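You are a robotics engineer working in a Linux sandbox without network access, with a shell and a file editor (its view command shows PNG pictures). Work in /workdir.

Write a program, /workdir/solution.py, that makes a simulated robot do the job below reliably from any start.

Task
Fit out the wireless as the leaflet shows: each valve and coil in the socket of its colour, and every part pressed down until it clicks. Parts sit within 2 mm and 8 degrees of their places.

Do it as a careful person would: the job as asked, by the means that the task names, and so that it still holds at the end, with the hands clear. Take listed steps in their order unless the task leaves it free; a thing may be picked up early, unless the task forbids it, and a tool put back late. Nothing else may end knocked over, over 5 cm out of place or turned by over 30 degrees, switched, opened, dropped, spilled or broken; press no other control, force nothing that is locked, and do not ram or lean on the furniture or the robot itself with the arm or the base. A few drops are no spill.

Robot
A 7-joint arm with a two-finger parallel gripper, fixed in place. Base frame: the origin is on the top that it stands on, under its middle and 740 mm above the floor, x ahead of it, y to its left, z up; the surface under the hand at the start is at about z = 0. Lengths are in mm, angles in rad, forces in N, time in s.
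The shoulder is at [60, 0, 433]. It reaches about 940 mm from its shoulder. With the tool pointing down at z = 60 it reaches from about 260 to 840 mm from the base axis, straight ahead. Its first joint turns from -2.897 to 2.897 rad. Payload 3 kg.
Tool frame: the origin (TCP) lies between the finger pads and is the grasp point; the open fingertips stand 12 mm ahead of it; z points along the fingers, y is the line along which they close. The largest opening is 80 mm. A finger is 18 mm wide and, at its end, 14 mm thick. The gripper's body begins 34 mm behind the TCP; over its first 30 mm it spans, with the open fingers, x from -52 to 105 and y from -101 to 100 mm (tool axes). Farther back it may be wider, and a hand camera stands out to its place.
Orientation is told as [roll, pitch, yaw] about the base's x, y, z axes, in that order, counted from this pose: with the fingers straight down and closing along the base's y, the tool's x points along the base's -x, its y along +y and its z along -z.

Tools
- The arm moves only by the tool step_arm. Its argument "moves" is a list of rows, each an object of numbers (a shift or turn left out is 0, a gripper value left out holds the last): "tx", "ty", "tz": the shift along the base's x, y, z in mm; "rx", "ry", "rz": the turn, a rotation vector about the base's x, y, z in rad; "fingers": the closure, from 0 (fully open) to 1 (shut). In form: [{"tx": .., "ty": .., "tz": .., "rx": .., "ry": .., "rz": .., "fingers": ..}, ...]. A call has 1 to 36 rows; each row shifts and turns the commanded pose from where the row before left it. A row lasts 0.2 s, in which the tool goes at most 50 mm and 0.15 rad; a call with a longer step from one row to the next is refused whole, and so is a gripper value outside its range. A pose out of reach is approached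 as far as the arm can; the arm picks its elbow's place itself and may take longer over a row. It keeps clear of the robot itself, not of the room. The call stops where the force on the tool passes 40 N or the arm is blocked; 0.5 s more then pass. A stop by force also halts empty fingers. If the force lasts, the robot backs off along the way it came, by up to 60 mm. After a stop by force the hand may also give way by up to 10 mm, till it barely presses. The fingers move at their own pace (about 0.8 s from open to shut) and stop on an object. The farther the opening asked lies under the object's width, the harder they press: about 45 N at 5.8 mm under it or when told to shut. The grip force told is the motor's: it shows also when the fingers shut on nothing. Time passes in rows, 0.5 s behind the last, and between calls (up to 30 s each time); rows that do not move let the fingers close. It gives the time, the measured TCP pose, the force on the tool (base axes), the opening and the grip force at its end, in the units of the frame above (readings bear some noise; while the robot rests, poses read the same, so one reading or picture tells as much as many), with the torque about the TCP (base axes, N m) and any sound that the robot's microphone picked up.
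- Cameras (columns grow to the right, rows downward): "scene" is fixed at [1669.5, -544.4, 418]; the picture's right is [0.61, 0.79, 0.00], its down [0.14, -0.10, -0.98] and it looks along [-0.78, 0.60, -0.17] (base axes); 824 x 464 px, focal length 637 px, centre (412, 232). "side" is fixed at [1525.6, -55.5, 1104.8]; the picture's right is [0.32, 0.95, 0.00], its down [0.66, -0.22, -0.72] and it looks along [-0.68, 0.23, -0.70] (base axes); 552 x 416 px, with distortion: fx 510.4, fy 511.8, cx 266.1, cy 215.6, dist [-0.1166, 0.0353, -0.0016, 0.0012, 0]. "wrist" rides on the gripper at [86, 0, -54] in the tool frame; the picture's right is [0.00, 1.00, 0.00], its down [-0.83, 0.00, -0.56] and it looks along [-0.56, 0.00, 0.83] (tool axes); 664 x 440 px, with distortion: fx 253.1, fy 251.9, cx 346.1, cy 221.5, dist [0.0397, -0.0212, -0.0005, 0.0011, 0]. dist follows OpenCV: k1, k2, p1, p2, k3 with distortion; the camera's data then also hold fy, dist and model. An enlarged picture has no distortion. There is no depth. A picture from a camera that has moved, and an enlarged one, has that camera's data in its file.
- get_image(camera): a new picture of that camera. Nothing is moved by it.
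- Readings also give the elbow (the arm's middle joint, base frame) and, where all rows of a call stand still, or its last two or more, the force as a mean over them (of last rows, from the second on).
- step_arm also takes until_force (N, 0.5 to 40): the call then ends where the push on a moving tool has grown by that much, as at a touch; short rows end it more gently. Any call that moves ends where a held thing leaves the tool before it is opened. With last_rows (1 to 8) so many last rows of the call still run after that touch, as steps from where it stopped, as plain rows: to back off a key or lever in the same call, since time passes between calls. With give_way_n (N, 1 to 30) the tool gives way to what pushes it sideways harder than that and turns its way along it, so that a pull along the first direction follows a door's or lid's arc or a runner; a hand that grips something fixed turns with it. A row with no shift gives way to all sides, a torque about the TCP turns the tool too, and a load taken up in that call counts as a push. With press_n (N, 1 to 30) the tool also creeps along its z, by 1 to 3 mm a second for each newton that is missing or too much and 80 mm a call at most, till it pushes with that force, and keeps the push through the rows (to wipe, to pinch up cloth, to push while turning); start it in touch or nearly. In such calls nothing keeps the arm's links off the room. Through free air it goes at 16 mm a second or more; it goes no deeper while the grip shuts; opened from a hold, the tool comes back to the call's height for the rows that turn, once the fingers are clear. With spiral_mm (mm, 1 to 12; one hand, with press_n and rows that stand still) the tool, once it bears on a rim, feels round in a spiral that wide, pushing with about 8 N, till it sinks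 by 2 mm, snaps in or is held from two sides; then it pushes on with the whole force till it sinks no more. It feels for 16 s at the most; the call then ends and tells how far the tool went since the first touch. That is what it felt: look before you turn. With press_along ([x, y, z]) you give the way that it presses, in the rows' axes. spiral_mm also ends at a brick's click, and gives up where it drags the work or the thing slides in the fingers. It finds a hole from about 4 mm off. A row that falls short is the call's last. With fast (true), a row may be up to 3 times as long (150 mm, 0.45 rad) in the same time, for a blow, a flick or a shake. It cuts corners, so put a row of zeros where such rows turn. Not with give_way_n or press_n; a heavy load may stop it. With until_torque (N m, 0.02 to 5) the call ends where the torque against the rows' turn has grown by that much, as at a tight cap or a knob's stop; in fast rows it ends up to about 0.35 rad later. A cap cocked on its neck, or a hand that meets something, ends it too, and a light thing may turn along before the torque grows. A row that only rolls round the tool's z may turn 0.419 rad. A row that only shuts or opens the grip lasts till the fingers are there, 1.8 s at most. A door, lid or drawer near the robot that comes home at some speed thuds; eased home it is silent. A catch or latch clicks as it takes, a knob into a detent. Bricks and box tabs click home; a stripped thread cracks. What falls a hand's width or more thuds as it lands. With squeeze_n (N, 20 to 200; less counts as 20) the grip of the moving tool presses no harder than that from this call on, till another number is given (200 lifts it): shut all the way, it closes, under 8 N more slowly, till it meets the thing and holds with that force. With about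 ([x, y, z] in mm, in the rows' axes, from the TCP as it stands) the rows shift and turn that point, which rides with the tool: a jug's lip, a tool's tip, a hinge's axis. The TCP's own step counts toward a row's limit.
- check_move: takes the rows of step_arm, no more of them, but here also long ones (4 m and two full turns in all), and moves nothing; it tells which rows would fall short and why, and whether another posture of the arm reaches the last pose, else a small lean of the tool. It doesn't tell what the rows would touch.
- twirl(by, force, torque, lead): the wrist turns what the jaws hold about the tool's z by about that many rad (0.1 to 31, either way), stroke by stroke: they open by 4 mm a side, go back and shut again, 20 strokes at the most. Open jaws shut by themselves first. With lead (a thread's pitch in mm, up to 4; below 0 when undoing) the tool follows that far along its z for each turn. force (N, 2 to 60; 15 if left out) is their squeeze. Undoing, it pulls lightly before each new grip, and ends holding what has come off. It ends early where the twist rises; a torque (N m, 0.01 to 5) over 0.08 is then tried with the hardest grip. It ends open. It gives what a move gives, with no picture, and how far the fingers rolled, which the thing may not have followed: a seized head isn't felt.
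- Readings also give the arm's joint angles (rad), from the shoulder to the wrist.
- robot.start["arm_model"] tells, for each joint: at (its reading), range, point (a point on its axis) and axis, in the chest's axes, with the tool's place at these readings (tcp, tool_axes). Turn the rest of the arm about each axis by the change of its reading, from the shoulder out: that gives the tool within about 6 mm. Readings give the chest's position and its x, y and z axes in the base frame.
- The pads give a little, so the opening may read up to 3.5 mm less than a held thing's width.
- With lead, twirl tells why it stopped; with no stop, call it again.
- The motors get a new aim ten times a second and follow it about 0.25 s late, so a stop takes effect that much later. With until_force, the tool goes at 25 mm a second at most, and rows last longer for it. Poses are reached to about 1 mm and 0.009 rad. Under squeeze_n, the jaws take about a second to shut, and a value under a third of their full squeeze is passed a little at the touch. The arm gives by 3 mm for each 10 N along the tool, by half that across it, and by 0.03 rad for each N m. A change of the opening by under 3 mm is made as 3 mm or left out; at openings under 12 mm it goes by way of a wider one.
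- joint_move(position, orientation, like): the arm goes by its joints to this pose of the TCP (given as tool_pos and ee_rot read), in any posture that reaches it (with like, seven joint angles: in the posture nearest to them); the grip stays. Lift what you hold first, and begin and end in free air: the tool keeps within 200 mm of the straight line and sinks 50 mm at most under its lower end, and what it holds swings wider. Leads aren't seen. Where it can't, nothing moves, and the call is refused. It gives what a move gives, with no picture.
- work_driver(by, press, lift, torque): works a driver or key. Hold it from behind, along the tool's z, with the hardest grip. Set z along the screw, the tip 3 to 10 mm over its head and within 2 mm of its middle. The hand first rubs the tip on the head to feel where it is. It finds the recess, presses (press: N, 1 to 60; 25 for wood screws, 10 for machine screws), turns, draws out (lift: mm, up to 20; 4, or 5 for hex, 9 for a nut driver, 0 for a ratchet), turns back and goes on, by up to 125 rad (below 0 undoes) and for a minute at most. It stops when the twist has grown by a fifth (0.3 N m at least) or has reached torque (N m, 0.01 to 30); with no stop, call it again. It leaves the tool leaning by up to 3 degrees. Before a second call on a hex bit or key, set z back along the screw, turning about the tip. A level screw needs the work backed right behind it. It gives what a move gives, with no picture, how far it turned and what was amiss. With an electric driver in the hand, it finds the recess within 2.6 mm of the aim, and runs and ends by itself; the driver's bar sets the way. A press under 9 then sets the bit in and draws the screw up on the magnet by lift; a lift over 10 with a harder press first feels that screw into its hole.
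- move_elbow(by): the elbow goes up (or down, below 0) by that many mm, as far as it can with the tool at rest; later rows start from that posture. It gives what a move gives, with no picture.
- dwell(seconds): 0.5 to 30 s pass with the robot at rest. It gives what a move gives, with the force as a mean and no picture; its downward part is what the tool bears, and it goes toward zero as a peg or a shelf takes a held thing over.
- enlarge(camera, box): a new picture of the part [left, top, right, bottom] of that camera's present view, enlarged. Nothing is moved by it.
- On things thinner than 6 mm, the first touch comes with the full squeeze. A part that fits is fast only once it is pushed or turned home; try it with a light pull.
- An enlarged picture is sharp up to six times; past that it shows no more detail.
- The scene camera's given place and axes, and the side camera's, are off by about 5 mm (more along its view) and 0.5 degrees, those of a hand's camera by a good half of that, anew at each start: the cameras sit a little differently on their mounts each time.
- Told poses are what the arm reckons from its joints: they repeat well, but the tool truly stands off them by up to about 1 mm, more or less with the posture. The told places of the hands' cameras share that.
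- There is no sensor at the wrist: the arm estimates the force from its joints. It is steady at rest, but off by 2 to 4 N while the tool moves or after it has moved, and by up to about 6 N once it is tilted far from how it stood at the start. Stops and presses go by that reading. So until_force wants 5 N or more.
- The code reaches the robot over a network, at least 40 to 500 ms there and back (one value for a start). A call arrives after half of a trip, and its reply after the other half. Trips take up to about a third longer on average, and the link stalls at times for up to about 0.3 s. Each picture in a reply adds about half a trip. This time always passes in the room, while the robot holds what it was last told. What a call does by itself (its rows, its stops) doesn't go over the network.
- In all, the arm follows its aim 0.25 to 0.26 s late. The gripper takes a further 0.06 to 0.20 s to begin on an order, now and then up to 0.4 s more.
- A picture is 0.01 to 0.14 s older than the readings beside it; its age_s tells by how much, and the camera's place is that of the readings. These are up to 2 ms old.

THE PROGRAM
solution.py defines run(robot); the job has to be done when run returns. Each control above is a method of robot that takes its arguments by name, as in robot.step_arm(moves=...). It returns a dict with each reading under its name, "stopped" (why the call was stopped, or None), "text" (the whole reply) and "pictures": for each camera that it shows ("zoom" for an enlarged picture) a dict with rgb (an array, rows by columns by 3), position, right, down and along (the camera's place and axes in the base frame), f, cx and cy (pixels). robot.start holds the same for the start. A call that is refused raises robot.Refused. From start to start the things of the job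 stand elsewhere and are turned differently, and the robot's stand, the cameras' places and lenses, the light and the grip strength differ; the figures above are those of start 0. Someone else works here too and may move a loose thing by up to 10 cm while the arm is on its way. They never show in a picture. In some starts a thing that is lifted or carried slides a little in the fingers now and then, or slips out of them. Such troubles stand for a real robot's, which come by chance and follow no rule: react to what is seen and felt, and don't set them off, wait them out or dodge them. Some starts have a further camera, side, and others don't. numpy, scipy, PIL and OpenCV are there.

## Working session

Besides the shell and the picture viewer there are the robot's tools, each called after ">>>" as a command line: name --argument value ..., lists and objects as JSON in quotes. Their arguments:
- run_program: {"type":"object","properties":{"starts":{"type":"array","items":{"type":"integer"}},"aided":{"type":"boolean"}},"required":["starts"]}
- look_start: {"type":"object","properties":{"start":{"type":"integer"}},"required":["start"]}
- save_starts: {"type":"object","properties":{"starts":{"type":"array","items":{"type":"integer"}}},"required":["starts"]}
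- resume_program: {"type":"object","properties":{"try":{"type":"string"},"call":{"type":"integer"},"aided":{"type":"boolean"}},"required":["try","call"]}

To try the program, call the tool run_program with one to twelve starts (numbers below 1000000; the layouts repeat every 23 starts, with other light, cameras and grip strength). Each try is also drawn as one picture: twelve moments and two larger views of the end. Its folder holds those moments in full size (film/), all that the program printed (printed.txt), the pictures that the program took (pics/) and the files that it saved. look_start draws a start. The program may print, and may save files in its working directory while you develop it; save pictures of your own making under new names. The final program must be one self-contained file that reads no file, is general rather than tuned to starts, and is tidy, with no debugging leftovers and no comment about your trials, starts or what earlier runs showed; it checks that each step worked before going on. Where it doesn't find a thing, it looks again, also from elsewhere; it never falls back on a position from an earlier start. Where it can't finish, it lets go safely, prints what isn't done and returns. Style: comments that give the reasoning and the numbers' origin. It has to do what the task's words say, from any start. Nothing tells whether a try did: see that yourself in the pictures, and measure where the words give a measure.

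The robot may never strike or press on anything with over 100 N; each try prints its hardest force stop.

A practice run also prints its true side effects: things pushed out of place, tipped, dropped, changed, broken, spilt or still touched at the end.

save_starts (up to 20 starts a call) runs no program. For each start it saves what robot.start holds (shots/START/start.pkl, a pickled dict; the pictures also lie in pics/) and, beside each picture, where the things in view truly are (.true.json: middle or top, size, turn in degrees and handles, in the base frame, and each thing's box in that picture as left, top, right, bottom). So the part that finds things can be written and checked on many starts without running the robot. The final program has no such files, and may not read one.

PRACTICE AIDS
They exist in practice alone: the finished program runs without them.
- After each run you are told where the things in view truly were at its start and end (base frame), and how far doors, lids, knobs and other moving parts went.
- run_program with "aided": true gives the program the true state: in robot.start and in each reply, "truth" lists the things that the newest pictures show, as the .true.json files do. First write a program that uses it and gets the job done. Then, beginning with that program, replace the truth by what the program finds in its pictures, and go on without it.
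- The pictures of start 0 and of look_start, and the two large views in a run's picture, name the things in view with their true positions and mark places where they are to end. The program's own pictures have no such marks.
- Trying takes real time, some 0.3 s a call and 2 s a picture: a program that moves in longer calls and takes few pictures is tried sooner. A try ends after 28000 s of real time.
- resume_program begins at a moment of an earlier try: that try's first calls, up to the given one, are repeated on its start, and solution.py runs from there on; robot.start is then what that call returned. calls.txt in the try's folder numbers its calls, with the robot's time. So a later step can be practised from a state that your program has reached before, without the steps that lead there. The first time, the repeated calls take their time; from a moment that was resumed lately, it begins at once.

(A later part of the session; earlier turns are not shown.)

```bash
cd /workdir && ls runs | tail -20; grep -n -B8 "^[0-9]* t[0-9]* pressed" runs/020_start15/notes.txt | grep -v "^--" | cut -c1-150 | head -90
```

```text
015_start9
016_start0
017_start12
017_start5
017_start6
018_start12
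018_start13
018_start14
019_start11
019_start15
019_start16
019_start17
019_start18
019_start8
020_start15
020_start19
020_start20
020_start21
020_start22
020_start8
67-66 t302 sight 0.62 [-0.29  0.04 -0.07] ['v47']
68-67 t306   entering [-0.27 -0.23 12.66] [-0.31  0.23 -0.09] 
69-68 t307   touched [-0.85 -0.28  5.17] [ 0.4  0.3 -2.8] 
70-69 t307 in grey valve (0, 0, 0) [0.89 0.12] False 
71-70 t308   press [0.08 0.01 5.26] [-0.3 -1.   4.1] False 
72-71 t309   press [0.18 0.11 4.46] [-0.7 -1.8 13.2] False 
73-72 t309   press [0.08 0.11 2.66] [-1.8 -1.5 12.3] False 
74-73 t310   press [0.08 0.21 0.76] [-0.9 -2.1 14.1] True 
75:74 t311 pressed grey valve True [-0.87 -0.09  0.75] [ 1.9 -1.4 -0.2] 
84-83 t346   seat costs 1.71 
85-84 t360 held can 0.51 False 2.36 h40 a80 t80 ['v54', 'v55']
86-85 t363 sight 0.40 [0.06 0.28 0.02] ['v56']
87-86 t366   entering [ 0.04  0.44 14.07] [-0.14  0.09  0.06] 
88-87 t368   touched [-0.6  -0.22  0.78] [ 0.1  1.7 -3. ] 
89-88 t368 in can (0, 0, 0) [-0.61 -0.2 ] True 
90-89 t369   press [-0.09 -0.04  0.78] [-0.6 -1.8  1.1] True 
91-90 t370   press [-0.09 -0.04  0.78] [-0.8 -3.5  8.9] True 
92:91 t370 pressed can True [-0.6  -0.24  0.78] [ 2.1 -0.7  1.1] 
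125-124 t466   entering [ 0.1   0.39 13.52] [ 0.19 -0.24 -0.11] 
126-125 t467   touched [-0.71 -0.79  4.22] [-0.2  2.3 -7.6] 
127-126 t467 in gold valve (0, 0, 0) [ 0.97 -0.44] False 
128-127 t468   press [0.18 0.1  4.22] [-0.8 -1.5  0. ] False 
129-128 t468   press [-0.02  0.1   4.22] [-0.1 -2.1  6.5] False 
130-129 t469   press [-0.02  0.4   4.02] [ 0.7 -4.2 15.6] False 
131-130 t470   press [0.28 0.5  1.92] [-0.3 -2.8 15.2] False 
132-131 t471   press [0.18 0.5  0.62] [ 0.  -2.2 17.1] True 
133:132 t472 pressed gold valve True [-0.51 -0.1   0.62] [ 4.4  0.  -2.6] 
151-150 t529   entering [ 0.15  0.12 14.  ] [-0.09 -0.18 -0.06] 
152-151 t530   touched [-0.15  0.26  5.  ] [ 1.1  0.2 -5.4] 
153-152 t530 in red valve (0, 0, 0) [ 0.15 -0.26] False 
154-153 t531   press [0.08 0.16 5.01] [ 1.1 -1.9  0.8] False 
155-154 t532   press [0.28 0.06 5.01] [ 1.6 -2.1  8.8] False 
156-155 t532   press [-0.12  0.16  5.01] [ 1.3 -3.  13.5] False 
157-156 t533   press [-0.12  0.26  4.31] [ 1.2 -3.7 19.1] False 
158-157 t534   press [ 0.28 -0.14  1.41] [-0.2 -1.2 15.9] True 
159:158 t535 pressed red valve True [0.01 0.27 1.42] [0.6 0.9 0.6] 
195-194 t707 held aerial 0.55 False 5.39 h39 a-83 t-180 ['v111', 'v112']
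196-195 t707 sight 0.60 [ 0.42  0.36 -0.15] ['v113']
197-196 t712   entering [ 0.21  0.03 12.36] [ 0.16 -0.21  0.02] 
198-197 t713   touched [-0.6   0.2   0.71] [ 0.9 -1.2  3.2] 
199-198 t713 in aerial (0, 0, 0) [ 0.61 -0.17] False 
200-199 t714   press [-0.08 -0.11  0.48] [-0.2 -1.8  5. ] False 
201-200 t715   press [-0.08 -0.11  0.28] [ 1.1 -3.8 12.4] False 
202-201 t716   press [ 0.02 -0.41 -0.72] [ 1.8 -5.4 15.7] True 
203:202 t716 pressed aerial True [-0.7  -0.07 -0.7 ] [ 1.  -0.8  3.8] 
282-281 t994   touched [ 0.28 -0.59 11.56] [ 0.5  0.9 -0.1] 
283-282 t995   spin green coil 0 24.79 all 0 72.36 
284-283 t995 held green coil 0.61 True 1.16 h39 a35 t31 ['v155', 'v156']
285-284 t998   entering [-0.38 -0.19 13.66] [-0.08  0.02  0.24] 
286-285 t999   touched [-0.03 -0.01  0.37] [ 0.3  1.2 -3.1] 
287-286 t999 in green coil (1.3, 0, 0) [ 1.33 -0.01] True 
288-287 t1000   press [0.06 0.09 0.36] [0.  0.6 2.7] True 
289-288 t1001   press [0.06 0.09 0.36] [-1.  -1.   8.1] True 
290:289 t1002 pressed green coil True [-0.03  0.08  0.36] [ 0.8  2.9 -0.3] 
338-337 t1195   spin blue coil 0 3.28 all 0 24.23 
339-338 t1195 held blue coil 0.57 True 0.89 h73 a43 t101 ['v186', 'v187']
340-339 t1201   entering [-0.06  0.33 12.32] [ 0.03  0.1  -0.01] 
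341-340 t1202   touched [-0.36 -0.37  1.72] [0.5 0.6 0.7] 
342-341 t1202 in blue coil (1.3, 0, 0) [ 1.59 -0.42] False 
343-342 t1203   press [0.25 0.25 1.52] [0.8 0.1 5.7] False 
344-343 t1204   press [-0.05  0.45  1.42] [ 1.5 -0.2 11.7] False 
345-344 t1205   press [0.05 0.55 0.32] [ 0.3 -0.9 15.4] True 
346:345 t1206 pressed blue coil True [-0.33 -0.03  0.42] [-2.9  2.8  2.3] 
357-356 t1245 sight 0.57 [-0.15  0.04  0.22] ['v196']
358-357 t1251   entering [ 0.34  0.04 14.71] [ 0.11  0.13 -0.11] 
359-358 t1252   touched [-0.54 -0.15  1.51] [ 0.  -0.8  2.6] 
360-359 t1252 in knob (0, 0, 0) [ 0.54 -0.15] False 
361-360 t1253   press [-0.07 -0.05  1.41] [-1.  -5.   7.4] False 
362-361 t1254   press [ 0.03 -0.05  1.31] [-3.  -5.  11.4] False 
363-362 t1255   press [-0.07  0.05  1.11] [-1.7 -9.  17.1] False 
364-363 t1256   press [-0.17 -0.25  0.21] [ -4.3 -10.3  22.9] True 
365:364 t1257 pressed knob True [-0.66 -0.42  0.2 ] [-0.6 -2.   5.1] 
```

```bash
cd /workdir && for r in runs/019_* runs/020_*; do echo $r; grep " in [a-z]" $r/notes.txt | grep -v grip | cut -c1-110; done
```

```text
runs/019_start11
34 t167 in grey valve (0, 0, 0) [ 0.2  -0.12] False 
59 t255 in can (0, 0, 0) [1.33 1.27] True 
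102 t396 in gold valve (0, 1.2, 0) [0.12 1.27] False 
130 t458 in red valve (1.3, 0, 0) [1.5  0.82] False 
151 t516 in aerial (0, 0, 0) [ 1.09 -0.25] False 
189 t649 in green coil (0, 0, 0) [-0.35  1.12] True 
211 t715 in blue coil (0, 0, 0) [0.11 0.24] False 
233 t779 in knob (1.3, 0, 0) [0.67 0.89] False 
298 t1020 in knob (0, 1.2, 0) [0.3  1.38] False 
runs/019_start15
41 t178 in grey valve (0, 0, 0) [ 1.43 -0.08] False 
52 t214   stopped stopped in row 17: the held thing left the tool; the commanded pose is now the measured one 
  File "solution.py", line 1431, in find
  File "solution.py", line 1404, in seeds
  File "solution.py", line 2560, in run
  File "solution.py", line 2503, in run
  File "solution.py", line 2493, in work
  File "solution.py", line 2542, in dev_setback
runs/019_start16
53 t219 in grey valve (0, 0, 0) [-0.4  -0.42] False 
80 t306 in can (0, 0, 0) [-0.28 -0.64] False 
104 t367 in gold valve (0, 0, 0) [0.13 0.46] False 
128 t439 in red valve (0, 0, 0) [ 0.3 -0.1] True 
146 t488 in red valve (0, 0, 0) [-0.15 -0.76] False 
168 t538 in aerial (0, 0, 0) [1.24 0.31] True 
204 t634 in green coil (0, 0, 0) [0.04 0.12] False 
229 t713 in blue coil (0, 0, 0) [-0.58  0.04] True 
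244 t759 in blue coil (0, 0, 0) [0.38 0.7 ] False 
263 t806 in knob (0, 0, 0) [0.2  0.74] False 
runs/019_start17
31 t133 in grey valve (1.3, 0, 0) [ 1.45 -0.75] False 
57 t201 in can (0, 0, 0) [ 0.23 -0.09] False 
110 t418 in gold valve (1.3, 0, 0) [ 1.61 -0.38] False 
137 t478 in red valve (0, 0, 0) [-0.59  0.18] False 
177 t612 in aerial (-1.3, 0, 0) [-0.55  0.8 ] False 
210 t702 in green coil (-1.3, 0, 0) [-1.13 -0.32] True 
231 t758 in blue coil (0, 0, 0) [ 0.08 -0.47] False 
251 t816 in knob (0, 0, 0) [ 0.31 -0.06] False 
runs/019_start18
26 t122 in grey valve (0, 0, 0) [-0.37  0.58] False 
34 t144   stopped stopped in row 1: the force on the tool passed its limit at 40 N (the readings are from afte
53 t201 in can (0, 0, 0) [-0.32  0.71] False 
77 t250 in gold valve (0, 0, 0) [-0.9   0.79] False 
109 t320 in red valve (1.3, 0, 0) [0.58 0.77] False 
130 t372 in aerial (0, 0, 0) [-0.21 -0.2 ] False 
153 t428 in green coil (0, 0, 0) [-0.25  0.98] False 
177 t488 in blue coil (0, 0, 0) [-0.96  0.04] True 
193 t533 in blue coil (0, 0, 0) [-0.23  0.54] False 
225 t612 in knob (0, 1.2, 0) [-0.95  1.16] False 
runs/019_start8
32 t164 in red valve (0, 0, 0) [-1.17  0.15] False 
59 t270 in grey valve (0, 0, 0) [-0.37 -0.26] False 
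  File "solution.py", line 2465, in next_step
  File "solution.py", line 2421, in advance
  File "solution.py", line 2000, in inspect
  File "solution.py", line 2560, in run
  File "solution.py", line 2503, in run
  File "solution.py", line 2493, in work
  File "solution.py", line 2542, in dev_setback
runs/020_start15
53 t266 in grey valve (0, 0, 0) [-0.44 -0.2 ] False 
69 t307 in grey valve (0, 0, 0) [0.89 0.12] False 
88 t368 in can (0, 0, 0) [-0.61 -0.2 ] True 
111 t423 in gold valve (0, 0, 0) [-0.22 -0.18] True 
126 t467 in gold valve (0, 0, 0) [ 0.97 -0.44] False 
152 t530 in red valve (0, 0, 0) [ 0.15 -0.26] False 
179 t616   stopped stopped in row 4: the held thing left the tool; the commanded pose is now the measured one 
198 t713 in aerial (0, 0, 0) [ 0.61 -0.17] False 
266 t954 in green coil (0, 0, 0) [-0.01  0.26] True 
280 t994   stopped stopped in row 1: the force on the tool passed its limit at 40 N (the readings are from aft
286 t999 in green coil (1.3, 0, 0) [ 1.33 -0.01] True 
301 t1040   stopped stopped in row 16: the held thing left the tool; the commanded pose is now the measured on
341 t1202 in blue coil (1.3, 0, 0) [ 1.59 -0.42] False 
359 t1252 in knob (0, 0, 0) [ 0.54 -0.15] False 
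runs/020_start19
63 t312 in grey valve (0, 0, 0) [-0.33 -0.75] False 
87 t378 in can (0, 0, 0) [-0.25 -0.05] False 
115 t455 in gold valve (0, 0, 0) [-0.08 -0.78] False 
140 t521 in red valve (0, 0, 0) [0.25 0.32] False 
162 t594 in aerial (0, 0, 0) [-0.61 -0.45] True 
177 t644 in aerial (0, 0, 0) [-0.29 -0.67] False 
202 t709 in green coil (0, 0, 0) [0.39 0.13] False 
222 t766   stopped stopped in row 11: the held thing left the tool; the commanded pose is now the measured one
241 t867 in blue coil (0, 0, 0) [0.21 0.71] True 
257 t924 in blue coil (0, 0, 0) [-0.4  -0.55] False 
277 t984 in knob (0, 0, 0) [ 0.09 -0.91] True 
runs/020_start20
53 t343 in grey valve (0, 0, 0) [-0.65 -0.8 ] False 
78 t431 in can (0, 0, 0) [ 0.02 -0.26] False 
103 t491 in gold valve (0, 0, 0) [-0.51  0.07] True 
136 t568 in gold valve (0, -1.2, 0) [-0.34 -1.64] False 
176 t664 in red valve (0, -1.2, 0) [-0.1  -1.92] False 
209 t775 in aerial (1.3, 0, 0) [1.19 0.11] False 
259 t924 in green coil (0, -1.2, 0) [-0.26 -1.17] False 
296 t1028 in blue coil (0, -1.2, 0) [-0.19 -1.58] False 
318 t1113 in knob (0, 0, 0) [ 0.11 -1.01] False 
runs/020_start21
55 t257 in grey valve (0, 0, 0) [-1.25 -0.17] False 
94 t344 in can (-2.6, 0, 0) [-2.53  0.64] False 
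119 t399 in gold valve (0, 0, 0) [-0.78 -1.18] True 
135 t439 in gold valve (0, 0, 0) [-0.   0.2] False 
158 t493 in red valve (0, 0, 0) [0.15 0.36] True 
176 t535 in red valve (0, 0, 0) [-0.35  0.58] False 
209 t646 in aerial (0, 0, 0) [-0.32  0.19] True 
230 t692 in green coil (0, 0, 0) [-0.18 -0.28] True 
250 t746 in blue coil (0, 0, 0) [-1.04 -0.19] False 
268 t789 in knob (0, 0, 0) [-0.38  0.41] False 
runs/020_start22
64 t288 in grey valve (0, 0, 0) [ 0.22 -0.66] False 
97 t374 in can (0, 0, 0) [ 0.23 -0.39] False 
121 t427 in gold valve (0, 0, 0) [ 0.49 -0.45] False 
161 t531 in red valve (0, 0, 0) [ 0.67 -0.27] False 
181 t579 in aerial (0, 0, 0) [0.36 0.04] False 
207 t632 in green coil (0, 0, 0) [-0.44 -1.14] True 
222 t681 in green coil (0, 0, 0) [-0.41  0.19] False 
241 t728   stopped stopped in row 36: the held thing left the tool; the commanded pose is now the measured one
263 t824 in blue coil (0, 0, 0) [0.67 0.07] False 
281 t866 in knob (0, 0, 0) [0.14 0.31] False 
runs/020_start8
45 t268 in red valve (0, 0, 0) [0.76 0.11] False 
89 t447 in grey valve (0, 0, 0) [-0.37 -0.02] False 
109 t513 in can (0, 0, 0) [0.26 0.65] False 
137 t585 in red valve (0, 0, 0) [ 0.03 -0.11] True 
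154 t654 in gold valve (0, 0, 0) [0.91 0.89] False 
186 t745 in red valve (1.3, 0, 0) [0.62 1.24] False 
212 t826 in blue coil (0, 0, 0) [-0.86 -0.29] True 
246 t965 in aerial (0, 1.2, 0) [-0.    0.37] True 
266 t1030 in green coil (0, 0, 0) [-0.5   0.48] True 
298 t1105 in blue coil (0, 1.2, 0) [-0.14  1.41] False 
320 t1180 in knob (0, 0, 0) [-0.54  0.71] False 
```

```bash
cd /workdir && cat src/e_camera.py src/f_fit.py
```

```text
# --------------------------------------------------------------------------
# The wrist camera
# --------------------------------------------------------------------------

def camera_pose(picture):
    axes = np.stack([picture['right'], picture['down'], picture['along']], 1)
    return pose(Rotation.from_matrix(axes).as_matrix(), picture['position'])


def sample(image, uv):
    """The image's values at the pixel positions uv (..., 2)."""
    flat = uv.reshape(-1, 2).astype(np.float32)
    flat = np.concatenate([flat, np.zeros((1024 - len(flat) % 1024, 2), np.float32)]).reshape(-1, 1024, 2)
    values = cv2.remap(image, flat, None, cv2.INTER_LINEAR, borderMode=cv2.BORDER_CONSTANT)
    return values.reshape((-1,) + image.shape[2:])[:uv.size // 2].reshape(uv.shape[:-1] + image.shape[2:])


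class View:
    """An enlarged picture (these have no distortion) with the camera's and the tool's pose."""

    def __init__(self, picture, told_mount, correction, opening):
        self.rgb = np.asarray(picture['rgb'], np.float32)
        self.f, self.centre = picture['f'], np.array([picture['cx'], picture['cy']])
        self.told = camera_pose(picture)
        self.camera = self.told @ correction
        self.tool = self.told @ inv(told_mount)
        self.opening = opening

    @property
    def eye(self):
        return self.camera[:3, 3]

    def open_view(self):
        """1 in the pixels that the fingers leave free, with 2 mm to spare."""
        mask = np.ones(self.rgb.shape[:2], np.float32)
        for finger in np.split(finger_points(self.opening), 2):
            for low, high in ((-6, 12), (-22, -6), (-34, -22)):
                piece = finger[(finger[:, 2] >= low) & (finger[:, 2] <= high)]
                piece = (piece[:, None] + grid(*[(-2, 2)] * 3)).reshape(-1, 3)
                cv2.fillConvexPoly(mask, cv2.convexHull(self.project(carry(self.tool, piece)).astype(np.int32)), 0)
        return mask

    def clear(self, points):
        """Which points lie in the picture and not behind the fingers."""
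        return (sample(self.open_view, self.project(points)) > 0.99) & ((points - self.eye) @ self.camera[:3, 2] > 20)

    def project(self, points, camera=None):
        camera = self.camera if camera is None else camera
        local = (points - camera[:3, 3]) @ camera[:3, :3]
        return local[..., :2] / np.maximum(local[..., 2:], 1) * self.f + self.centre

    def rays(self, uv):
        return unit(np.concatenate([(uv - self.centre) / self.f, np.ones(uv.shape[:-1] + (1,))], -1)
                    @ self.camera[:3, :3].T)

    def on_level(self, uv, z):
        rays = self.rays(uv)
        return self.eye + rays * (z - self.eye[2]) / np.minimum(rays[..., 2:], -1e-3)

    def inside(self, uv, border=0):
        return ((uv >= border) & (uv <= np.array(self.rgb.shape[1::-1]) - 1 - border)).all(-1)


class Camera:
    """Aims the wrist camera and takes its pictures."""

    def __init__(self, arm):
        self.arm = arm
        self.lens = arm.robot.start['pictures']['wrist']
        self.told_mount = inv(arm.tool) @ camera_pose(self.lens)
        self.correction = np.eye(4)

    @property
    def mount(self):
        return self.told_mount @ self.correction

    def shoot(self, points=None):
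        """A picture that is enlarged as far as it still shows the points; without points, the whole view."""
        size = np.array(self.lens['rgb'].shape[1::-1], float)
        middle, half = size / 2, size / 2 - 4
        if points is not None:
            local = carry(inv(self.arm.tool @ self.mount), points)
            uv = local[:, :2] / np.maximum(local[:, 2:], 1) * self.lens['f'] + [self.lens['cx'], self.lens['cy']]
            half = half * np.clip((np.ptp(uv, axis=0) / size).max(), 1 / 6, 1)
            middle = np.clip((uv.min(0) + uv.max(0)) / 2, half + 2, size - half - 2)
        reply = self.arm.robot.enlarge(camera='wrist', box=np.r_[middle - half, middle + half].tolist())
        self.arm.listen(reply)
        view = View(reply['pictures']['zoom'], self.told_mount, self.correction, self.arm.opening)
        dev_view(view, self.arm, reply)  #DEV
        return view

    def aim(self, world, target, directions, distances, costs=0.0, side=None):
        """Bring the camera to face the target from one of the directions; the cheapest is preferred.

        With side given, the picture's long side is laid along it.
        """
        which, distance, roll = grid(range(len(directions)), distances, np.arange(0, 360, 15) * DEG).T
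        back = unit(np.asarray(directions, float))[which.astype(int)]
        eyes = pose(frame_along(-back) @ turn(2, roll), target + back * distance[:, None])
        tools = eyes @ inv(self.mount)
        cost = np.broadcast_to(costs, len(directions))[which.astype(int)] + np.abs(distance - distances[0]) / 100
        if side is not None:
            cost = cost + 4 * (1 - np.abs(eyes[:, :3, 0] @ side))
        free = world.gap(tools, self.arm.moving_points()) > 30
        effort, q = reach(world, tools[free], self.arm.q, margin=25)
        effort += cost[free]
        best = [k for k in np.argsort(effort)[:12:3] if np.isfinite(effort[k])]
        for k in best:
            rows = self.arm.course(world, q[k])
            if rows is not None:
                return self.arm.glide(rows)
        for k in best:
            with contextlib.suppress(Setback):
                return self.arm.travel(world, q[k])
        raise Setback('no place to look from')


def from_above(azimuth, lean):
    """Unit vectors that lean by so much from the vertical, toward these azimuths."""
    azimuth, lean = np.broadcast_arrays(azimuth, lean)
    return np.stack([np.cos(azimuth) * np.sin(lean), np.sin(azimuth) * np.sin(lean), np.cos(lean)], -1)


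def spot_case(view):
    """The case's rough pose from a wide view, or None: four coloured sockets in their pattern on a dark panel."""
    log = np.log(cv2.GaussianBlur(view.rgb, (0, 0), 1) + 8)
    r, g, b = np.moveaxis(log, -1, 0)
    # Thresholds in log ratios, about halfway between each socket's colour and grey (or bare wood, for gold).
    masks = {'red': r - np.maximum(g, b) > 0.45, 'green': g - np.maximum(r, b) > 0.15,
             'blue': b - np.maximum(r, g) > 0.12, 'gold': (g - b > 0.4) & (r - g < 0.5)}
    _, _, stats, centres = cv2.connectedComponentsWithStats((masks['blue'] | masks['green']).astype(np.uint8))
    seeds = view.on_level(centres[1:][stats[1:, 4] > 60], SOCKET_TOP) * [1, 1, 0]
    seeds = seeds[np.linalg.norm(seeds, axis=1) < 1100]
    if not len(seeds):
        return None
    panel = grid(spaced(-125, 125, 12), (-68, 0, 68), [PANEL_TOP])
    discs = {colour: np.concatenate([ring(k, SOCKET_TOP, 10) for k in (13, 17)]) + [x, y, 0]
             for x, y, _, colour in SOCKETS.values() if colour in masks}

    def scores(T):
        seen = [sample(masks[c].astype(np.float32), view.project(carry(T, p))).mean(-1) for c, p in discs.items()]
        light = np.mean([sample(log.max(-1), view.project(carry(T, p))).mean(-1) for p in discs.values()], 0)
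        dark = (sample(log.max(-1), view.project(carry(T, panel))) < light[:, None] - 0.4).mean(-1)
        return np.mean(seen + [dark], 0)

    index, yaw = grid(range(len(seeds)), np.arange(0, 360, 3) * DEG).T
    T = np.concatenate([pose(turn(2, yaw), seeds[index.astype(int)]) @ pose(p=(-SOCKETS[n][0], -SOCKETS[n][1], 0))
                        for n in ('blue coil', 'green coil')])
    x = grid(*[spaced(-8, 8, 2)] * 2, [0], [0], [0], spaced(-4, 4, 1) * DEG)
    T = T[scores(T).argmax()] @ small_motion(x)
    score = scores(T)
    return T[score.argmax()] if score.max() > 0.8 else None


def socket_pixel(view, case, name):
    """Where the middle of a free socket's top is in the picture, from its holes; None if it doesn't show."""
    x, y, radius, _ = SOCKETS[name]
    cell, reach = 0.25, 24
    span = spaced(-radius - 3 - reach, radius + 3 + reach, cell)
    uv = view.project(carry(case, grid(span + x, span + y, [SOCKET_TOP]))).reshape(len(span), len(span), 2)
    flat = np.log(sample(view.rgb.max(-1), uv) + 15)
    skip = int(reach / cell)
    xy = grid(span[skip:-skip], span[skip:-skip]).reshape(len(span) - 2 * skip, -1, 2)
    holes = np.clip((np.linalg.norm(xy[:, :, None] - SHAPES[name].pins[:, :2], axis=-1).min(-1) - 2.15) / 0.7 + 0.5, 0, 1)
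    disc = np.linalg.norm(xy, axis=-1) < radius
    rough = cv2.matchTemplate(flat, (holes * disc).astype(np.float32), cv2.TM_CCOEFF_NORMED)
    inner = int((radius + 3 - 12.5) / cell)
    exact = cv2.matchTemplate(flat[inner:-inner, inner:-inner], holes[inner:-inner, inner:-inner].astype(np.float32),
                              cv2.TM_CCOEFF_NORMED)
    # The disc tells the place to a few mm, since its side shows too; the holes then tell it exactly.
    near = np.linalg.norm(np.indices(rough.shape).T - np.unravel_index(rough.argmax(), rough.shape), axis=-1).T
    i, j = np.unravel_index(np.where(near < 5 / cell, exact, -1)[1:-1, 1:-1].argmax(), np.subtract(exact.shape, 2))
    patch = exact[i:i + 3, j:j + 3]
    if patch[1, 1] < 0.7 or patch[1, 1] < patch.max():
        return None
    fine = [(v[0] - v[2]) / (2 * (v[0] - 2 * v[1] + v[2])) for v in (patch[:, 1], patch[1])]
    return view.project(carry(case, np.r_[(np.array([i, j]) + 1 + fine) * cell - reach + [x, y], SOCKET_TOP]))


def fit_case(views, case, correction=None):
    """The case's pose from its free sockets, and the camera's mounting error unless that is given.

    Also returns how many sockets were used.
    """
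    seen = [(k, np.array(SEATS[name], float), socket_pixel(view, case, name))
            for k, view in enumerate(views) for name in SOCKETS]
    seen = [s for s in seen if s[2] is not None]

    def unpack(x):
        return (case @ pose(turn(2, x[3]), x[:3]), small_motion(x[4:10]) if correction is None else correction)

    def misfit(x):
        T, fix = unpack(x)
        slips = x[10:].reshape(-1, 3)
        pixels = [views[k].project(carry(T, p) + slips[k], views[k].told @ fix) - uv for k, p, uv in seen]
        # Spreads: 0.2 px for a socket, 0.3 mm for the arm's reckoning in each posture, 1 mm for the table's
        # height, and the 3 mm and 0.3 degrees by which the hand's camera is said to be off.
        return np.r_[np.ravel(pixels) / 0.2, x[10:] / 0.3, x[2], x[[0, 1, 3]] / 100, x[4:7] / 3, x[7:10] / (0.3 * DEG)]

    x = least_squares(misfit, np.zeros(10 + 3 * len(views)), loss='soft_l1', f_scale=2, x_scale='jac').x
    good = (np.abs(misfit(x)[:2 * len(seen)]).reshape(-1, 2).max(1) < 6).sum() if seen else 0
    return unpack(x) + (good,)



# --------------------------------------------------------------------------
# Fitting a shape's edges to pictures
# --------------------------------------------------------------------------

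def outline(shape, eye, step):
    """Points on the edges that show from the eye, their tangents, and which lie on pins; all in the shape's frame."""
    points, tangents, on_pin = [], [], []

    def line(a, b, pin=False, step=step):
        count = int(np.linalg.norm(b - a) / step + 0.5)
        points.append(a + (np.arange(count)[:, None] + 0.5) / max(count, 1) * (b - a))
        tangents.append(np.tile(unit(b - a), (count, 1)))
        on_pin.append(np.full(count, pin))

    def turned(profile, foot, pin=False):
        z, r = np.array([p[:2] for p in profile], float).T
        normal = unit(np.stack([np.diff(z), -np.diff(r)], 1))
        e = eye - foot
        # A stretch faces the eye where the cosine of the azimuth from the eye's is over limit / slope.
        limit, slope = normal[:, 0] * r[:-1] + normal[:, 1] * (z[:-1] - e[2]), normal[:, 0] * np.hypot(e[0], e[1])
        for k in np.flatnonzero(np.abs(limit) < np.abs(slope)):
            for a in np.arctan2(e[1], e[0]) + np.array([1, -1]) * np.arccos(limit[k] / slope[k]):
                ends = [foot + [r[j] * np.cos(a), r[j] * np.sin(a), z[j]] for j in (k, k + 1)]
                line(*ends, pin, step / (1 + pin))
        for k in range(1, len(z) - 1):
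            rim = ring(r[k], z[k], int(2 * np.pi * r[k] / step) + 4)
            front = (unit(rim[:, :2]) @ unit(e[:2]))[:, None] * slope[k - 1:k + 1] > limit[k - 1:k + 1]
            marked = profile[k - 1][2] != profile[k][2] or (normal[k - 1] @ normal[k] < 0.5 and not pin)
            shown = rim[front.any(1) if marked else front[:, 0] != front[:, 1]]
            points.append(shown + foot)
            tangents.append(unit(np.cross(UP, shown)))
            on_pin.append(np.full(len(shown), pin))

    turned(shape.profile, np.zeros(3))
    for foot in shape.pins:
        turned(PIN_PROFILE, foot, True)
    for box in np.array(shape.bars, float):
        front = np.stack([eye < box[0], eye > box[1]])
        for k, i, j in itertools.product(range(3), (0, 1), (0, 1)):
            if front[i, k - 1] or front[j, k - 2]:
                ends = box.copy()
                ends[:, k - 1], ends[:, k - 2] = box[i, k - 1], box[j, k - 2]
                line(*ends)
    points, tangents, on_pin = map(np.concatenate, (points, tangents, on_pin))
    sight = points[:, None] + unit(eye - points)[:, None] * np.r_[0.8, 1.5:30:1.5, 30:110:4][:, None]
    free = shape.distance(sight, wires=False).min(1) > -0.3
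    return points[free], tangents[free], on_pin[free]


def edges_near(view, points, tangents, window):
    """The picture's edges up to window mm across a model's edge.

    Returns their offsets (mm) and strengths (0 to 1), one row for each point, and the direction in
    space along which the offsets count.
    """
    uv = view.project(points)
    along = unit(view.project(points + 0.3 * tangents) - uv)
    across = along[:, ::-1] * [1, -1]
    local = carry(inv(view.camera), points)
    scale = view.f / local[:, 2]
    blur = max(0.8, window * np.median(scale) / 10)
    reach = int(window * np.median(scale) + 3 * blur) + 1
    offsets = np.arange(-reach, reach + 1.0)
    lines = uv[:, None] + offsets[:, None] * across[:, None]
    strip = sum(sample(view.rgb, lines + k * max(1, 0.3 * np.median(scale)) * along[:, None]) for k in range(-2, 3)) / 5
    # Contrast is taken against the local brightness, so that edges in shadow count as well.
    slope = np.linalg.norm(ndimage.gaussian_filter1d(strip, blur, axis=1, order=1), axis=2) * blur
    light = ndimage.gaussian_filter1d(strip.max(2), 3 * blur, axis=1) + 20
    before, here, after = slope[:, :-2], slope[:, 1:-1], slope[:, 2:]
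    peak = (here > before) & (here >= after) & view.inside(lines[:, 1:-1], 3 * blur)
    place = offsets[1:-1] + 0.5 * (before - after) / np.minimum(before - 2 * here + after, -1e-6) * peak
    contrast = (here / light[:, 1:-1]) ** 2
    direction = np.c_[across, -(across * local[:, :2]).sum(1) / local[:, 2]] @ view.camera[:3, :3].T
    return place / scale[:, None], peak * contrast / (contrast + 0.08 ** 2), direction


def visible_outline(shape, T, view, world, step):
    """The outline without what the fingers, the picture's border or other things cut off."""
    pieces = [(outline(piece, carry(inv(T), view.eye) - place, step), place) for piece, place in shape.pieces]
    points, tangents, on_pin = map(np.concatenate, zip(*[(p + place, t, pin) for (p, t, pin), place in pieces]))
    placed = carry(T, points)
    shown = view.clear(placed)
    back = view.eye - placed[shown, None]
    sight = placed[shown, None] + unit(back) * np.minimum(np.r_[2:30:3, 30:200:7, 200:500:15][:, None],
                                                          np.linalg.norm(back, axis=-1, keepdims=True))
    shown[shown] = world.distance(sight, floor=False, within=1.0).min(1) > -0.7
    return placed[shown], tangents[shown] @ T[:3, :3].T, on_pin[shown]


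def fit_edges(shape, T, views, world, windows=(4, 2, 1), spread=(5, 5, 5, 0.2, 0.2, 0.2), pivot=None, pins=True):
    """The pose near T at which the shape's edges lie on the pictures' edges, and the share of them that do.

    spread is how far each shift and turn, in the shape's own axes about the pivot, is expected to be off.
    Each model point is drawn to all the edges near it, with a pull that narrows from round to round.
    Views from different places may each be off by a shift, since the arm's reckoning errs with the posture.
    """
    pivot = pose(p=shape.middle if pivot is None else pivot)
    first, share, slips = T @ pivot, 0.0, np.zeros((len(views), 3))
    spread = np.r_[spread, np.full(slips.size, 0.6 if np.ptp([view.eye for view in views], axis=0).max() > 5 else 0.01)]
    for window in windows:
        frame, rows = T @ pivot, []
        for k, view in enumerate(views):
            points, tangents, on_pin = visible_outline(shape, T, view, world, 1.5)
            keep = pins | ~on_pin
            if keep.sum() > 5:
                place, strength, direction = edges_near(view, points[keep] + slips[k], tangents[keep], window)
                local = direction @ frame[:3, :3]
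                rows.append((place, strength, np.c_[local, np.cross(carry(inv(frame), points[keep]), local),
                                                    np.kron(np.eye(len(views))[k], direction)]))
        if not rows:
            break
        so_far = np.r_[np.concatenate(difference(np.eye(4), inv(first) @ frame)), slips.ravel()]
        x = np.zeros(len(spread))
        for width in np.geomspace(window / 2, window / 6, 12):
            # Neighbouring points err together, so that only about every fourth one counts.
            A, b, support = np.diag(spread ** -2), -so_far / spread ** 2, []
            for place, strength, J in rows:
                pull = strength * np.exp(-0.5 * ((place - (J @ x)[:, None]) / width) ** 2)
                total = pull.sum(1) + 0.25
                A = A + (J.T * (pull.sum(1) / total)) @ J / (4 * width ** 2)
                b = b + J.T @ ((pull * place).sum(1) / total) / (4 * width ** 2)
                support.append(pull.max(1))
            x = np.linalg.solve(A, b)
        support = np.concatenate(support)
        T, share = frame @ small_motion(x) @ inv(pivot), support.sum() / max(len(support), shape.least_outline)
        slips += x[6:].reshape(-1, 3)
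    return T, share


def find_spin(shape, T, view, world):
    """For each turn of the part about its axis, how well the pins' edges show in the picture."""
    foot = foot_of(shape)
    scores = np.zeros(len(SPINS))
    for k, spin in enumerate(SPINS[:len(SPINS) // len(shape.pins)]):
        points, tangents, on_pin = visible_outline(foot, T @ pose(turn(2, spin)), view, world, 1.5)
        if on_pin.any():
            place, strength, _ = edges_near(view, points[on_pin], tangents[on_pin], 1.5)
            scores[k::len(SPINS) // len(shape.pins)] = ((strength * np.exp(-0.5 * (place / 0.4) ** 2)).max(1) - 0.35).sum()
    return scores


def best_spin(shape, scores):
    """The step of SPINS, counted from the nearest like turn, that scores best, and by how much it leads the rest."""
    period = len(SPINS) // len(shape.pins)
    best = (scores.argmax() + period // 2) % period - period // 2
    apart = np.abs((np.arange(len(SPINS)) - best + period / 2) % period - period / 2) > 4
    return best, scores.max() - scores[apart].max()


SPINS = np.arange(0, 360, 3) * DEG


@functools.cache
def foot_of(shape):
    return Shape(shape.profile[:3] + [(20, 0, None)], pins=shape.pins)
```

```bash
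cd /workdir && cat src/g_find.py
```

```text
# --------------------------------------------------------------------------
# Finding the parts by their colours
# --------------------------------------------------------------------------

# Colours measured against the grey socket's, as log(red / green), log(blue / green) and log brightness: the
# three means, the three spreads, and the correlation of the first two.  The backgrounds' spreads in
# brightness are doubled for shadows and patches of sun.
COLOURS = {
    'pine': (0.22, -0.38, 0.20, 0.035, 0.045, 0.30, -0.7),
    'board': (0.15, -0.28, -0.25, 0.030, 0.035, 0.40, -0.6),
    'beech': (0.31, -0.39, -0.05, 0.035, 0.050, 0.28, -0.6),
    'mahogany': (0.37, -0.21, -0.55, 0.090, 0.090, 0.40, 0.0),
    'dark': (0.08, -0.09, -0.96, 0.050, 0.060, 0.35, -0.6),
    'black': (0.05, -0.09, -0.85, 0.075, 0.110, 0.33, -0.8),
    'brown': (0.20, -0.14, -0.83, 0.060, 0.075, 0.25, -0.6),
    'cream': (0.09, -0.18, 0.08, 0.028, 0.032, 0.30, -0.7),
    'metal': (0.04, -0.06, 0.11, 0.035, 0.045, 0.30, -0.8),
    'grey': (0.01, -0.02, -0.06, 0.030, 0.030, 0.25, -0.7),
    'gold': (0.25, -0.78, 0.15, 0.040, 0.100, 0.30, -0.4),
    'red': (0.93, -0.14, 0.00, 0.140, 0.060, 0.30, -0.5),
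    'green': (-0.54, -0.44, -0.28, 0.100, 0.060, 0.30, 0.6),
    'blue': (-0.28, 0.43, -0.03, 0.070, 0.055, 0.30, -0.8),
}
MATERIALS = list(COLOURS)


def grey_socket_colour(views, case):
    points = carry(case, ring(15, SOCKET_TOP, 30) + (SOCKETS['grey valve'][:2] + (0,)))
    return np.median(np.concatenate([sample(view.rgb, view.project(points))[view.clear(points)] for view in views]), 0)


def likelihoods(rgb, white):
    """The log likelihood of each material at each pixel: long-tailed, and with a floor for odd colours."""
    log = np.log(rgb / white + 0.1).astype(np.float32)
    features = log[..., 0] - log[..., 1], log[..., 2] - log[..., 1], log.max(-1)
    layers = []
    for *numbers, rho in COLOURS.values():
        a, b, light = [(f - mean) / spread for f, mean, spread in zip(features, numbers[:3], numbers[3:])]
        square = (a * a - 2 * rho * a * b + b * b) / (1 - rho ** 2) + light * light
        layers.append(np.log((1 + square / 5) ** -4 / float(np.prod(numbers[3:]) * np.sqrt(1 - rho ** 2)) + 1))
    return np.stack(layers, -1)


def draw_world(view, world, uv):
    """What should show at the pixels uv (n, 2): its distance, and its material ('' where that isn't known)."""
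    rays = view.rays(uv)
    depth, material = np.full(len(uv), 3000.0), np.full(len(uv), '', 'U8')

    def enter(t, hit, name):
        nearer = hit & (t > 0) & (t < depth)
        depth[nearer], material[nearer] = t[nearer], np.broadcast_to(name, len(uv))[nearer]

    def local(T):
        return carry(inv(T), view.eye), rays @ T[:3, :3] + 1e-12

    def box(T, corners, side, top=None):
        eye, way = local(T)
        ends = (np.array(corners)[:, None] - eye) / way
        t = ends.min(0).max(1)
        point = eye + t[:, None] * way
        enter(t, t < ends.max(0).min(1), side if top is None else np.where(top(point), 'dark', side))

    def post(T, x, y, radius, top, name):
        eye, way = local(T @ pose(p=(x, y, 0)))
        a, b = (way[:, :2] ** 2).sum(1), way[:, :2] @ eye[:2]
        square = b * b - a * (eye[:2] @ eye[:2] - radius ** 2)
        near, far = [(sign * np.sqrt(square.clip(0)) - b) / a for sign in (-1, 1)]
        ends = (np.array([[0], [top]]) - eye[2]) / way[:, 2]
        t = np.maximum(near, ends.min(0))
        enter(t, (square > 0) & (t < np.minimum(far, ends.max(0))), name)

    box(world.board, TABLE_BOX, 'pine')
    box(world.board, BOARD_BOX, 'board')
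    for corners in RACK_BOXES:
        box(world.board, corners, 'beech', lambda p: hole_distance(p) < 0)
    box(world.case, CASE_BOX, 'mahogany', lambda p: (np.abs(p[:, :2]) < np.subtract(CASE_BOX[1][:2], 5)).all(1))
    box(world.case, NAME_PLATE, '')
    box(np.eye(4), STAND_BOX, '')
    box(world.board, (LEAFLET_BOX[0], LEAFLET_BOX[1][:2] + (2,)), '')
    box(world.board @ pose(turn(0, -LEAFLET_LEAN), LEAFLET_BOX[0]), ((0, 0, 0), (420, 5, 330)), '')
    for place in ROBOT_POSTS:
        post(np.eye(4), *place, '')
    for x, y, radius, colour in SOCKETS.values():
        post(world.case, x, y, radius, SOCKET_TOP, colour)
    return depth, material


def draw_part(view, name, T, uv):
    """The part's distance at the pixels uv, found by stepping along their rays; infinite where it doesn't show."""
    shape, depth = SHAPES[name], np.full(len(uv), np.inf)
    eye, way = carry(inv(T), view.eye), view.rays(uv) @ T[:3, :3]
    t = way @ (shape.middle - eye)
    near = np.flatnonzero(np.linalg.norm(eye + t[:, None] * way - shape.middle, axis=1) < shape.reach + 2)
    t = t[near] - shape.reach
    for _ in range(30):
        gap = shape.distance(eye + t[:, None] * way[near], wires=False) - 1
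        t += gap
    depth[near[gap < 0.3]] = t[gap < 0.3]
    return depth


class Search:
    """Looks for parts in a set of views, by how much better than the bare scene they explain the colours."""

    def __init__(self, views, world, white):
        self.views, self.world, self.maps = views, world, []
        for view in views:
            small = cv2.blur(view.rgb, (3, 3))[::2, ::2]
            uv = grid(*map(range, small.shape[:2]))[:, ::-1] * 2
            depth, material = draw_world(view, world, uv)
            material = material.reshape(small.shape[:2])
            like = likelihoods(small, white)
            # Some part not yet found may show anywhere, and next to a border between two materials either may.
            plain = like.max(-1) - 3
            for k, name in enumerate(MATERIALS):
                plain = np.maximum(plain, like[..., k] * ndimage.maximum_filter(material == name, 3))
            # A colour that is clipped in only some channels has a false hue.
            clipped = (small.max(-1) > 250) & (small.min(-1) < 220)
            known = ndimage.minimum_filter(material != '', 3) & (view.open_view[::2, ::2] > 0) & ~clipped
            known[[0, -1]] = known[:, [0, -1]] = False
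            self.maps.append((uv, depth.reshape(known.shape), known, np.maximum(like - plain[..., None], -3)))
        self.covers = {}
        for name, T in world.parts.items():
            self.place(name, T)

    def place(self, name, T):
        self.world = self.world.with_part(name, T)
        self.covers[name] = [draw_part(view, name, T, uv).reshape(depth.shape)
                             for view, (uv, depth, _, _) in zip(self.views, self.maps)]

    def remove(self, name):
        self.world = self.world.without(name)
        del self.covers[name]

    def evidence(self, name):
        """For each view: how far one can see, and the votes, leaving out what the other parts explain."""
        layers = []
        for k, (_, depth, known, votes) in enumerate(self.maps):
            others = np.min([c[k] for n, c in self.covers.items() if n != name] + [np.full(depth.shape, np.inf)], 0)
            layers.append((np.where(known & (others > depth), depth, 0), votes))
        return layers

    def votes(self, layers, points, colours):
        """For each view: the votes for these colours at the points (..., n, 3), and where they count."""
        for view, (depth, votes) in zip(self.views, layers):
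            u, v = np.moveaxis(np.clip(view.project(points) / 2 + 0.5, 0, np.array(depth.shape[::-1]) - 1), -1, 0)
            u, v = u.astype(int), v.astype(int)
            back = view.eye - points
            distance = np.sqrt(np.einsum('...i,...i->...', back, back))
            yield votes[v, u, colours], distance < depth[v, u] + 5, back / distance[..., None]

    def score(self, layers, name, T, every=1):
        """The votes summed over the part's visible area at the poses T, and that area (cm2, all views together)."""
        shape = SHAPES[name]
        colours = np.array([MATERIALS.index(c) for c in shape.colours[::every]])
        normals = shape.normals[::every] @ np.swapaxes(T[:, :3, :3], 1, 2)
        total = area = 0
        for vote, shown, back in self.votes(layers, carry(T, shape.points[::every]), colours):
            cosine = np.einsum('...i,...i->...', normals, back).clip(0)
            facing = cosine * shown * (0.16 * every)
            # Bare metal that mirrors the table has no colour of its own.
            mirrors = (colours == MATERIALS.index('metal')) & (2 * cosine * normals[..., 2] - back[..., 2] < 0.1)
            vote = np.where(mirrors, np.maximum(vote, 0), vote)
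            total, area = total + (facing * vote).sum(1), area + facing.sum(1)
        return total, area

    def seeds(self, layers, name, region):
        """The few places of the region where the views agree best on the part's telling colour."""
        key = SHAPES[name].key
        patch = grid((-9, 0, 9), (-9, 0, 9), [0])
        total = sum((np.maximum(vote, -0.5) * shown).sum(1) for vote, shown, _ in
                    self.votes(layers, region[:, None] + patch, MATERIALS.index(key[0])))
        seeds = []
        for _ in range(6):
            seeds.append(region[total.argmax()])
            total = np.where(np.linalg.norm(region - seeds[-1], axis=1) < 22, -np.inf, total)
        return np.array(seeds)

    def polish(self, layers, name, T):
        """Improve a pose by trying random ones round it, ever more narrowly; the part has to rest on something."""
        shape, draw = SHAPES[name], np.random.default_rng(0)
        middle, others = pose(p=shape.middle), self.world.without(name)
        spread = np.array([5, 5, 5, 0.2, 0.2, 0.4 * bool(shape.bars)])
        for _ in range(16):
            x = draw.normal(0, 1, (80, 6)) * spread * draw.uniform(0.2, 1.4, (80, 1))
            x[0] = 0
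            tries = T @ middle @ small_motion(x) @ inv(middle)
            total, area = self.score(layers, name, tries, 2)
            gap = np.abs(others.gap(tries, shape.hull[::3], within=25.0) - 0.5)
            total = total - 0.03 * area.max() * np.maximum(gap - 2, 0)
            best = total.argmax()
            T, spread = tries[best], 0.88 * spread
        return T, total[best]

    def find(self, name, region, guess=None):
        """The part's best pose with its telling colour in the region, the mean vote for it, and the area seen."""
        shape, layers = SHAPES[name], self.evidence(name)
        axes = [frame_along(from_above(np.arange(0, 360, step) * DEG, lean * DEG))
                for lean, step in ((0, 360), (25, 45), (50, 24), (72, 18), (90, 15), (108, 18), (135, 45), (180, 360))]
        spins = turn(2, np.arange(0, 180, 30 if shape.bars else 180) * DEG)
        turns = pose((np.concatenate(axes)[:, None] @ spins).reshape(-1, 3, 3)) @ pose(p=(0, 0, -shape.key[1]))
        tries = (pose(p=self.seeds(layers, name, region))[:, None] @ turns).reshape(-1, 4, 4)
        holes = carry(self.world.board, np.c_[RACK_HOLES, [RACK_TOP] * len(RACK_HOLES)])
        holes = holes[np.linalg.norm(holes[:, None] - region, axis=-1).min(1) < 30]
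        tries = np.concatenate([tries, pose(self.world.board[:3, :3] @ spins, holes[:, None]).reshape(-1, 4, 4)])
        total = self.score(layers, name, tries, 3)[0]
        starts = [] if guess is None else [guess]
        for _ in range(5):
            starts.append(tries[total.argmax()])
            alike = (tries[:, :3, 2] @ starts[-1][:3, 2] > 0.8) & (np.linalg.norm(tries[:, :3, 3] - starts[-1][:3, 3], axis=1) < 45)
            total = np.where(alike, -np.inf, total)
        T = max((self.polish(layers, name, start) for start in starts), key=lambda found: found[1])[0]
        return (T,) + self.judge(name, T)

    def judge(self, name, T):
        """The mean vote for the part at this pose, and the area seen."""
        total, area = self.score(self.evidence(name), name, T[None])
        return total[0] / max(area[0], 1), area[0]
```

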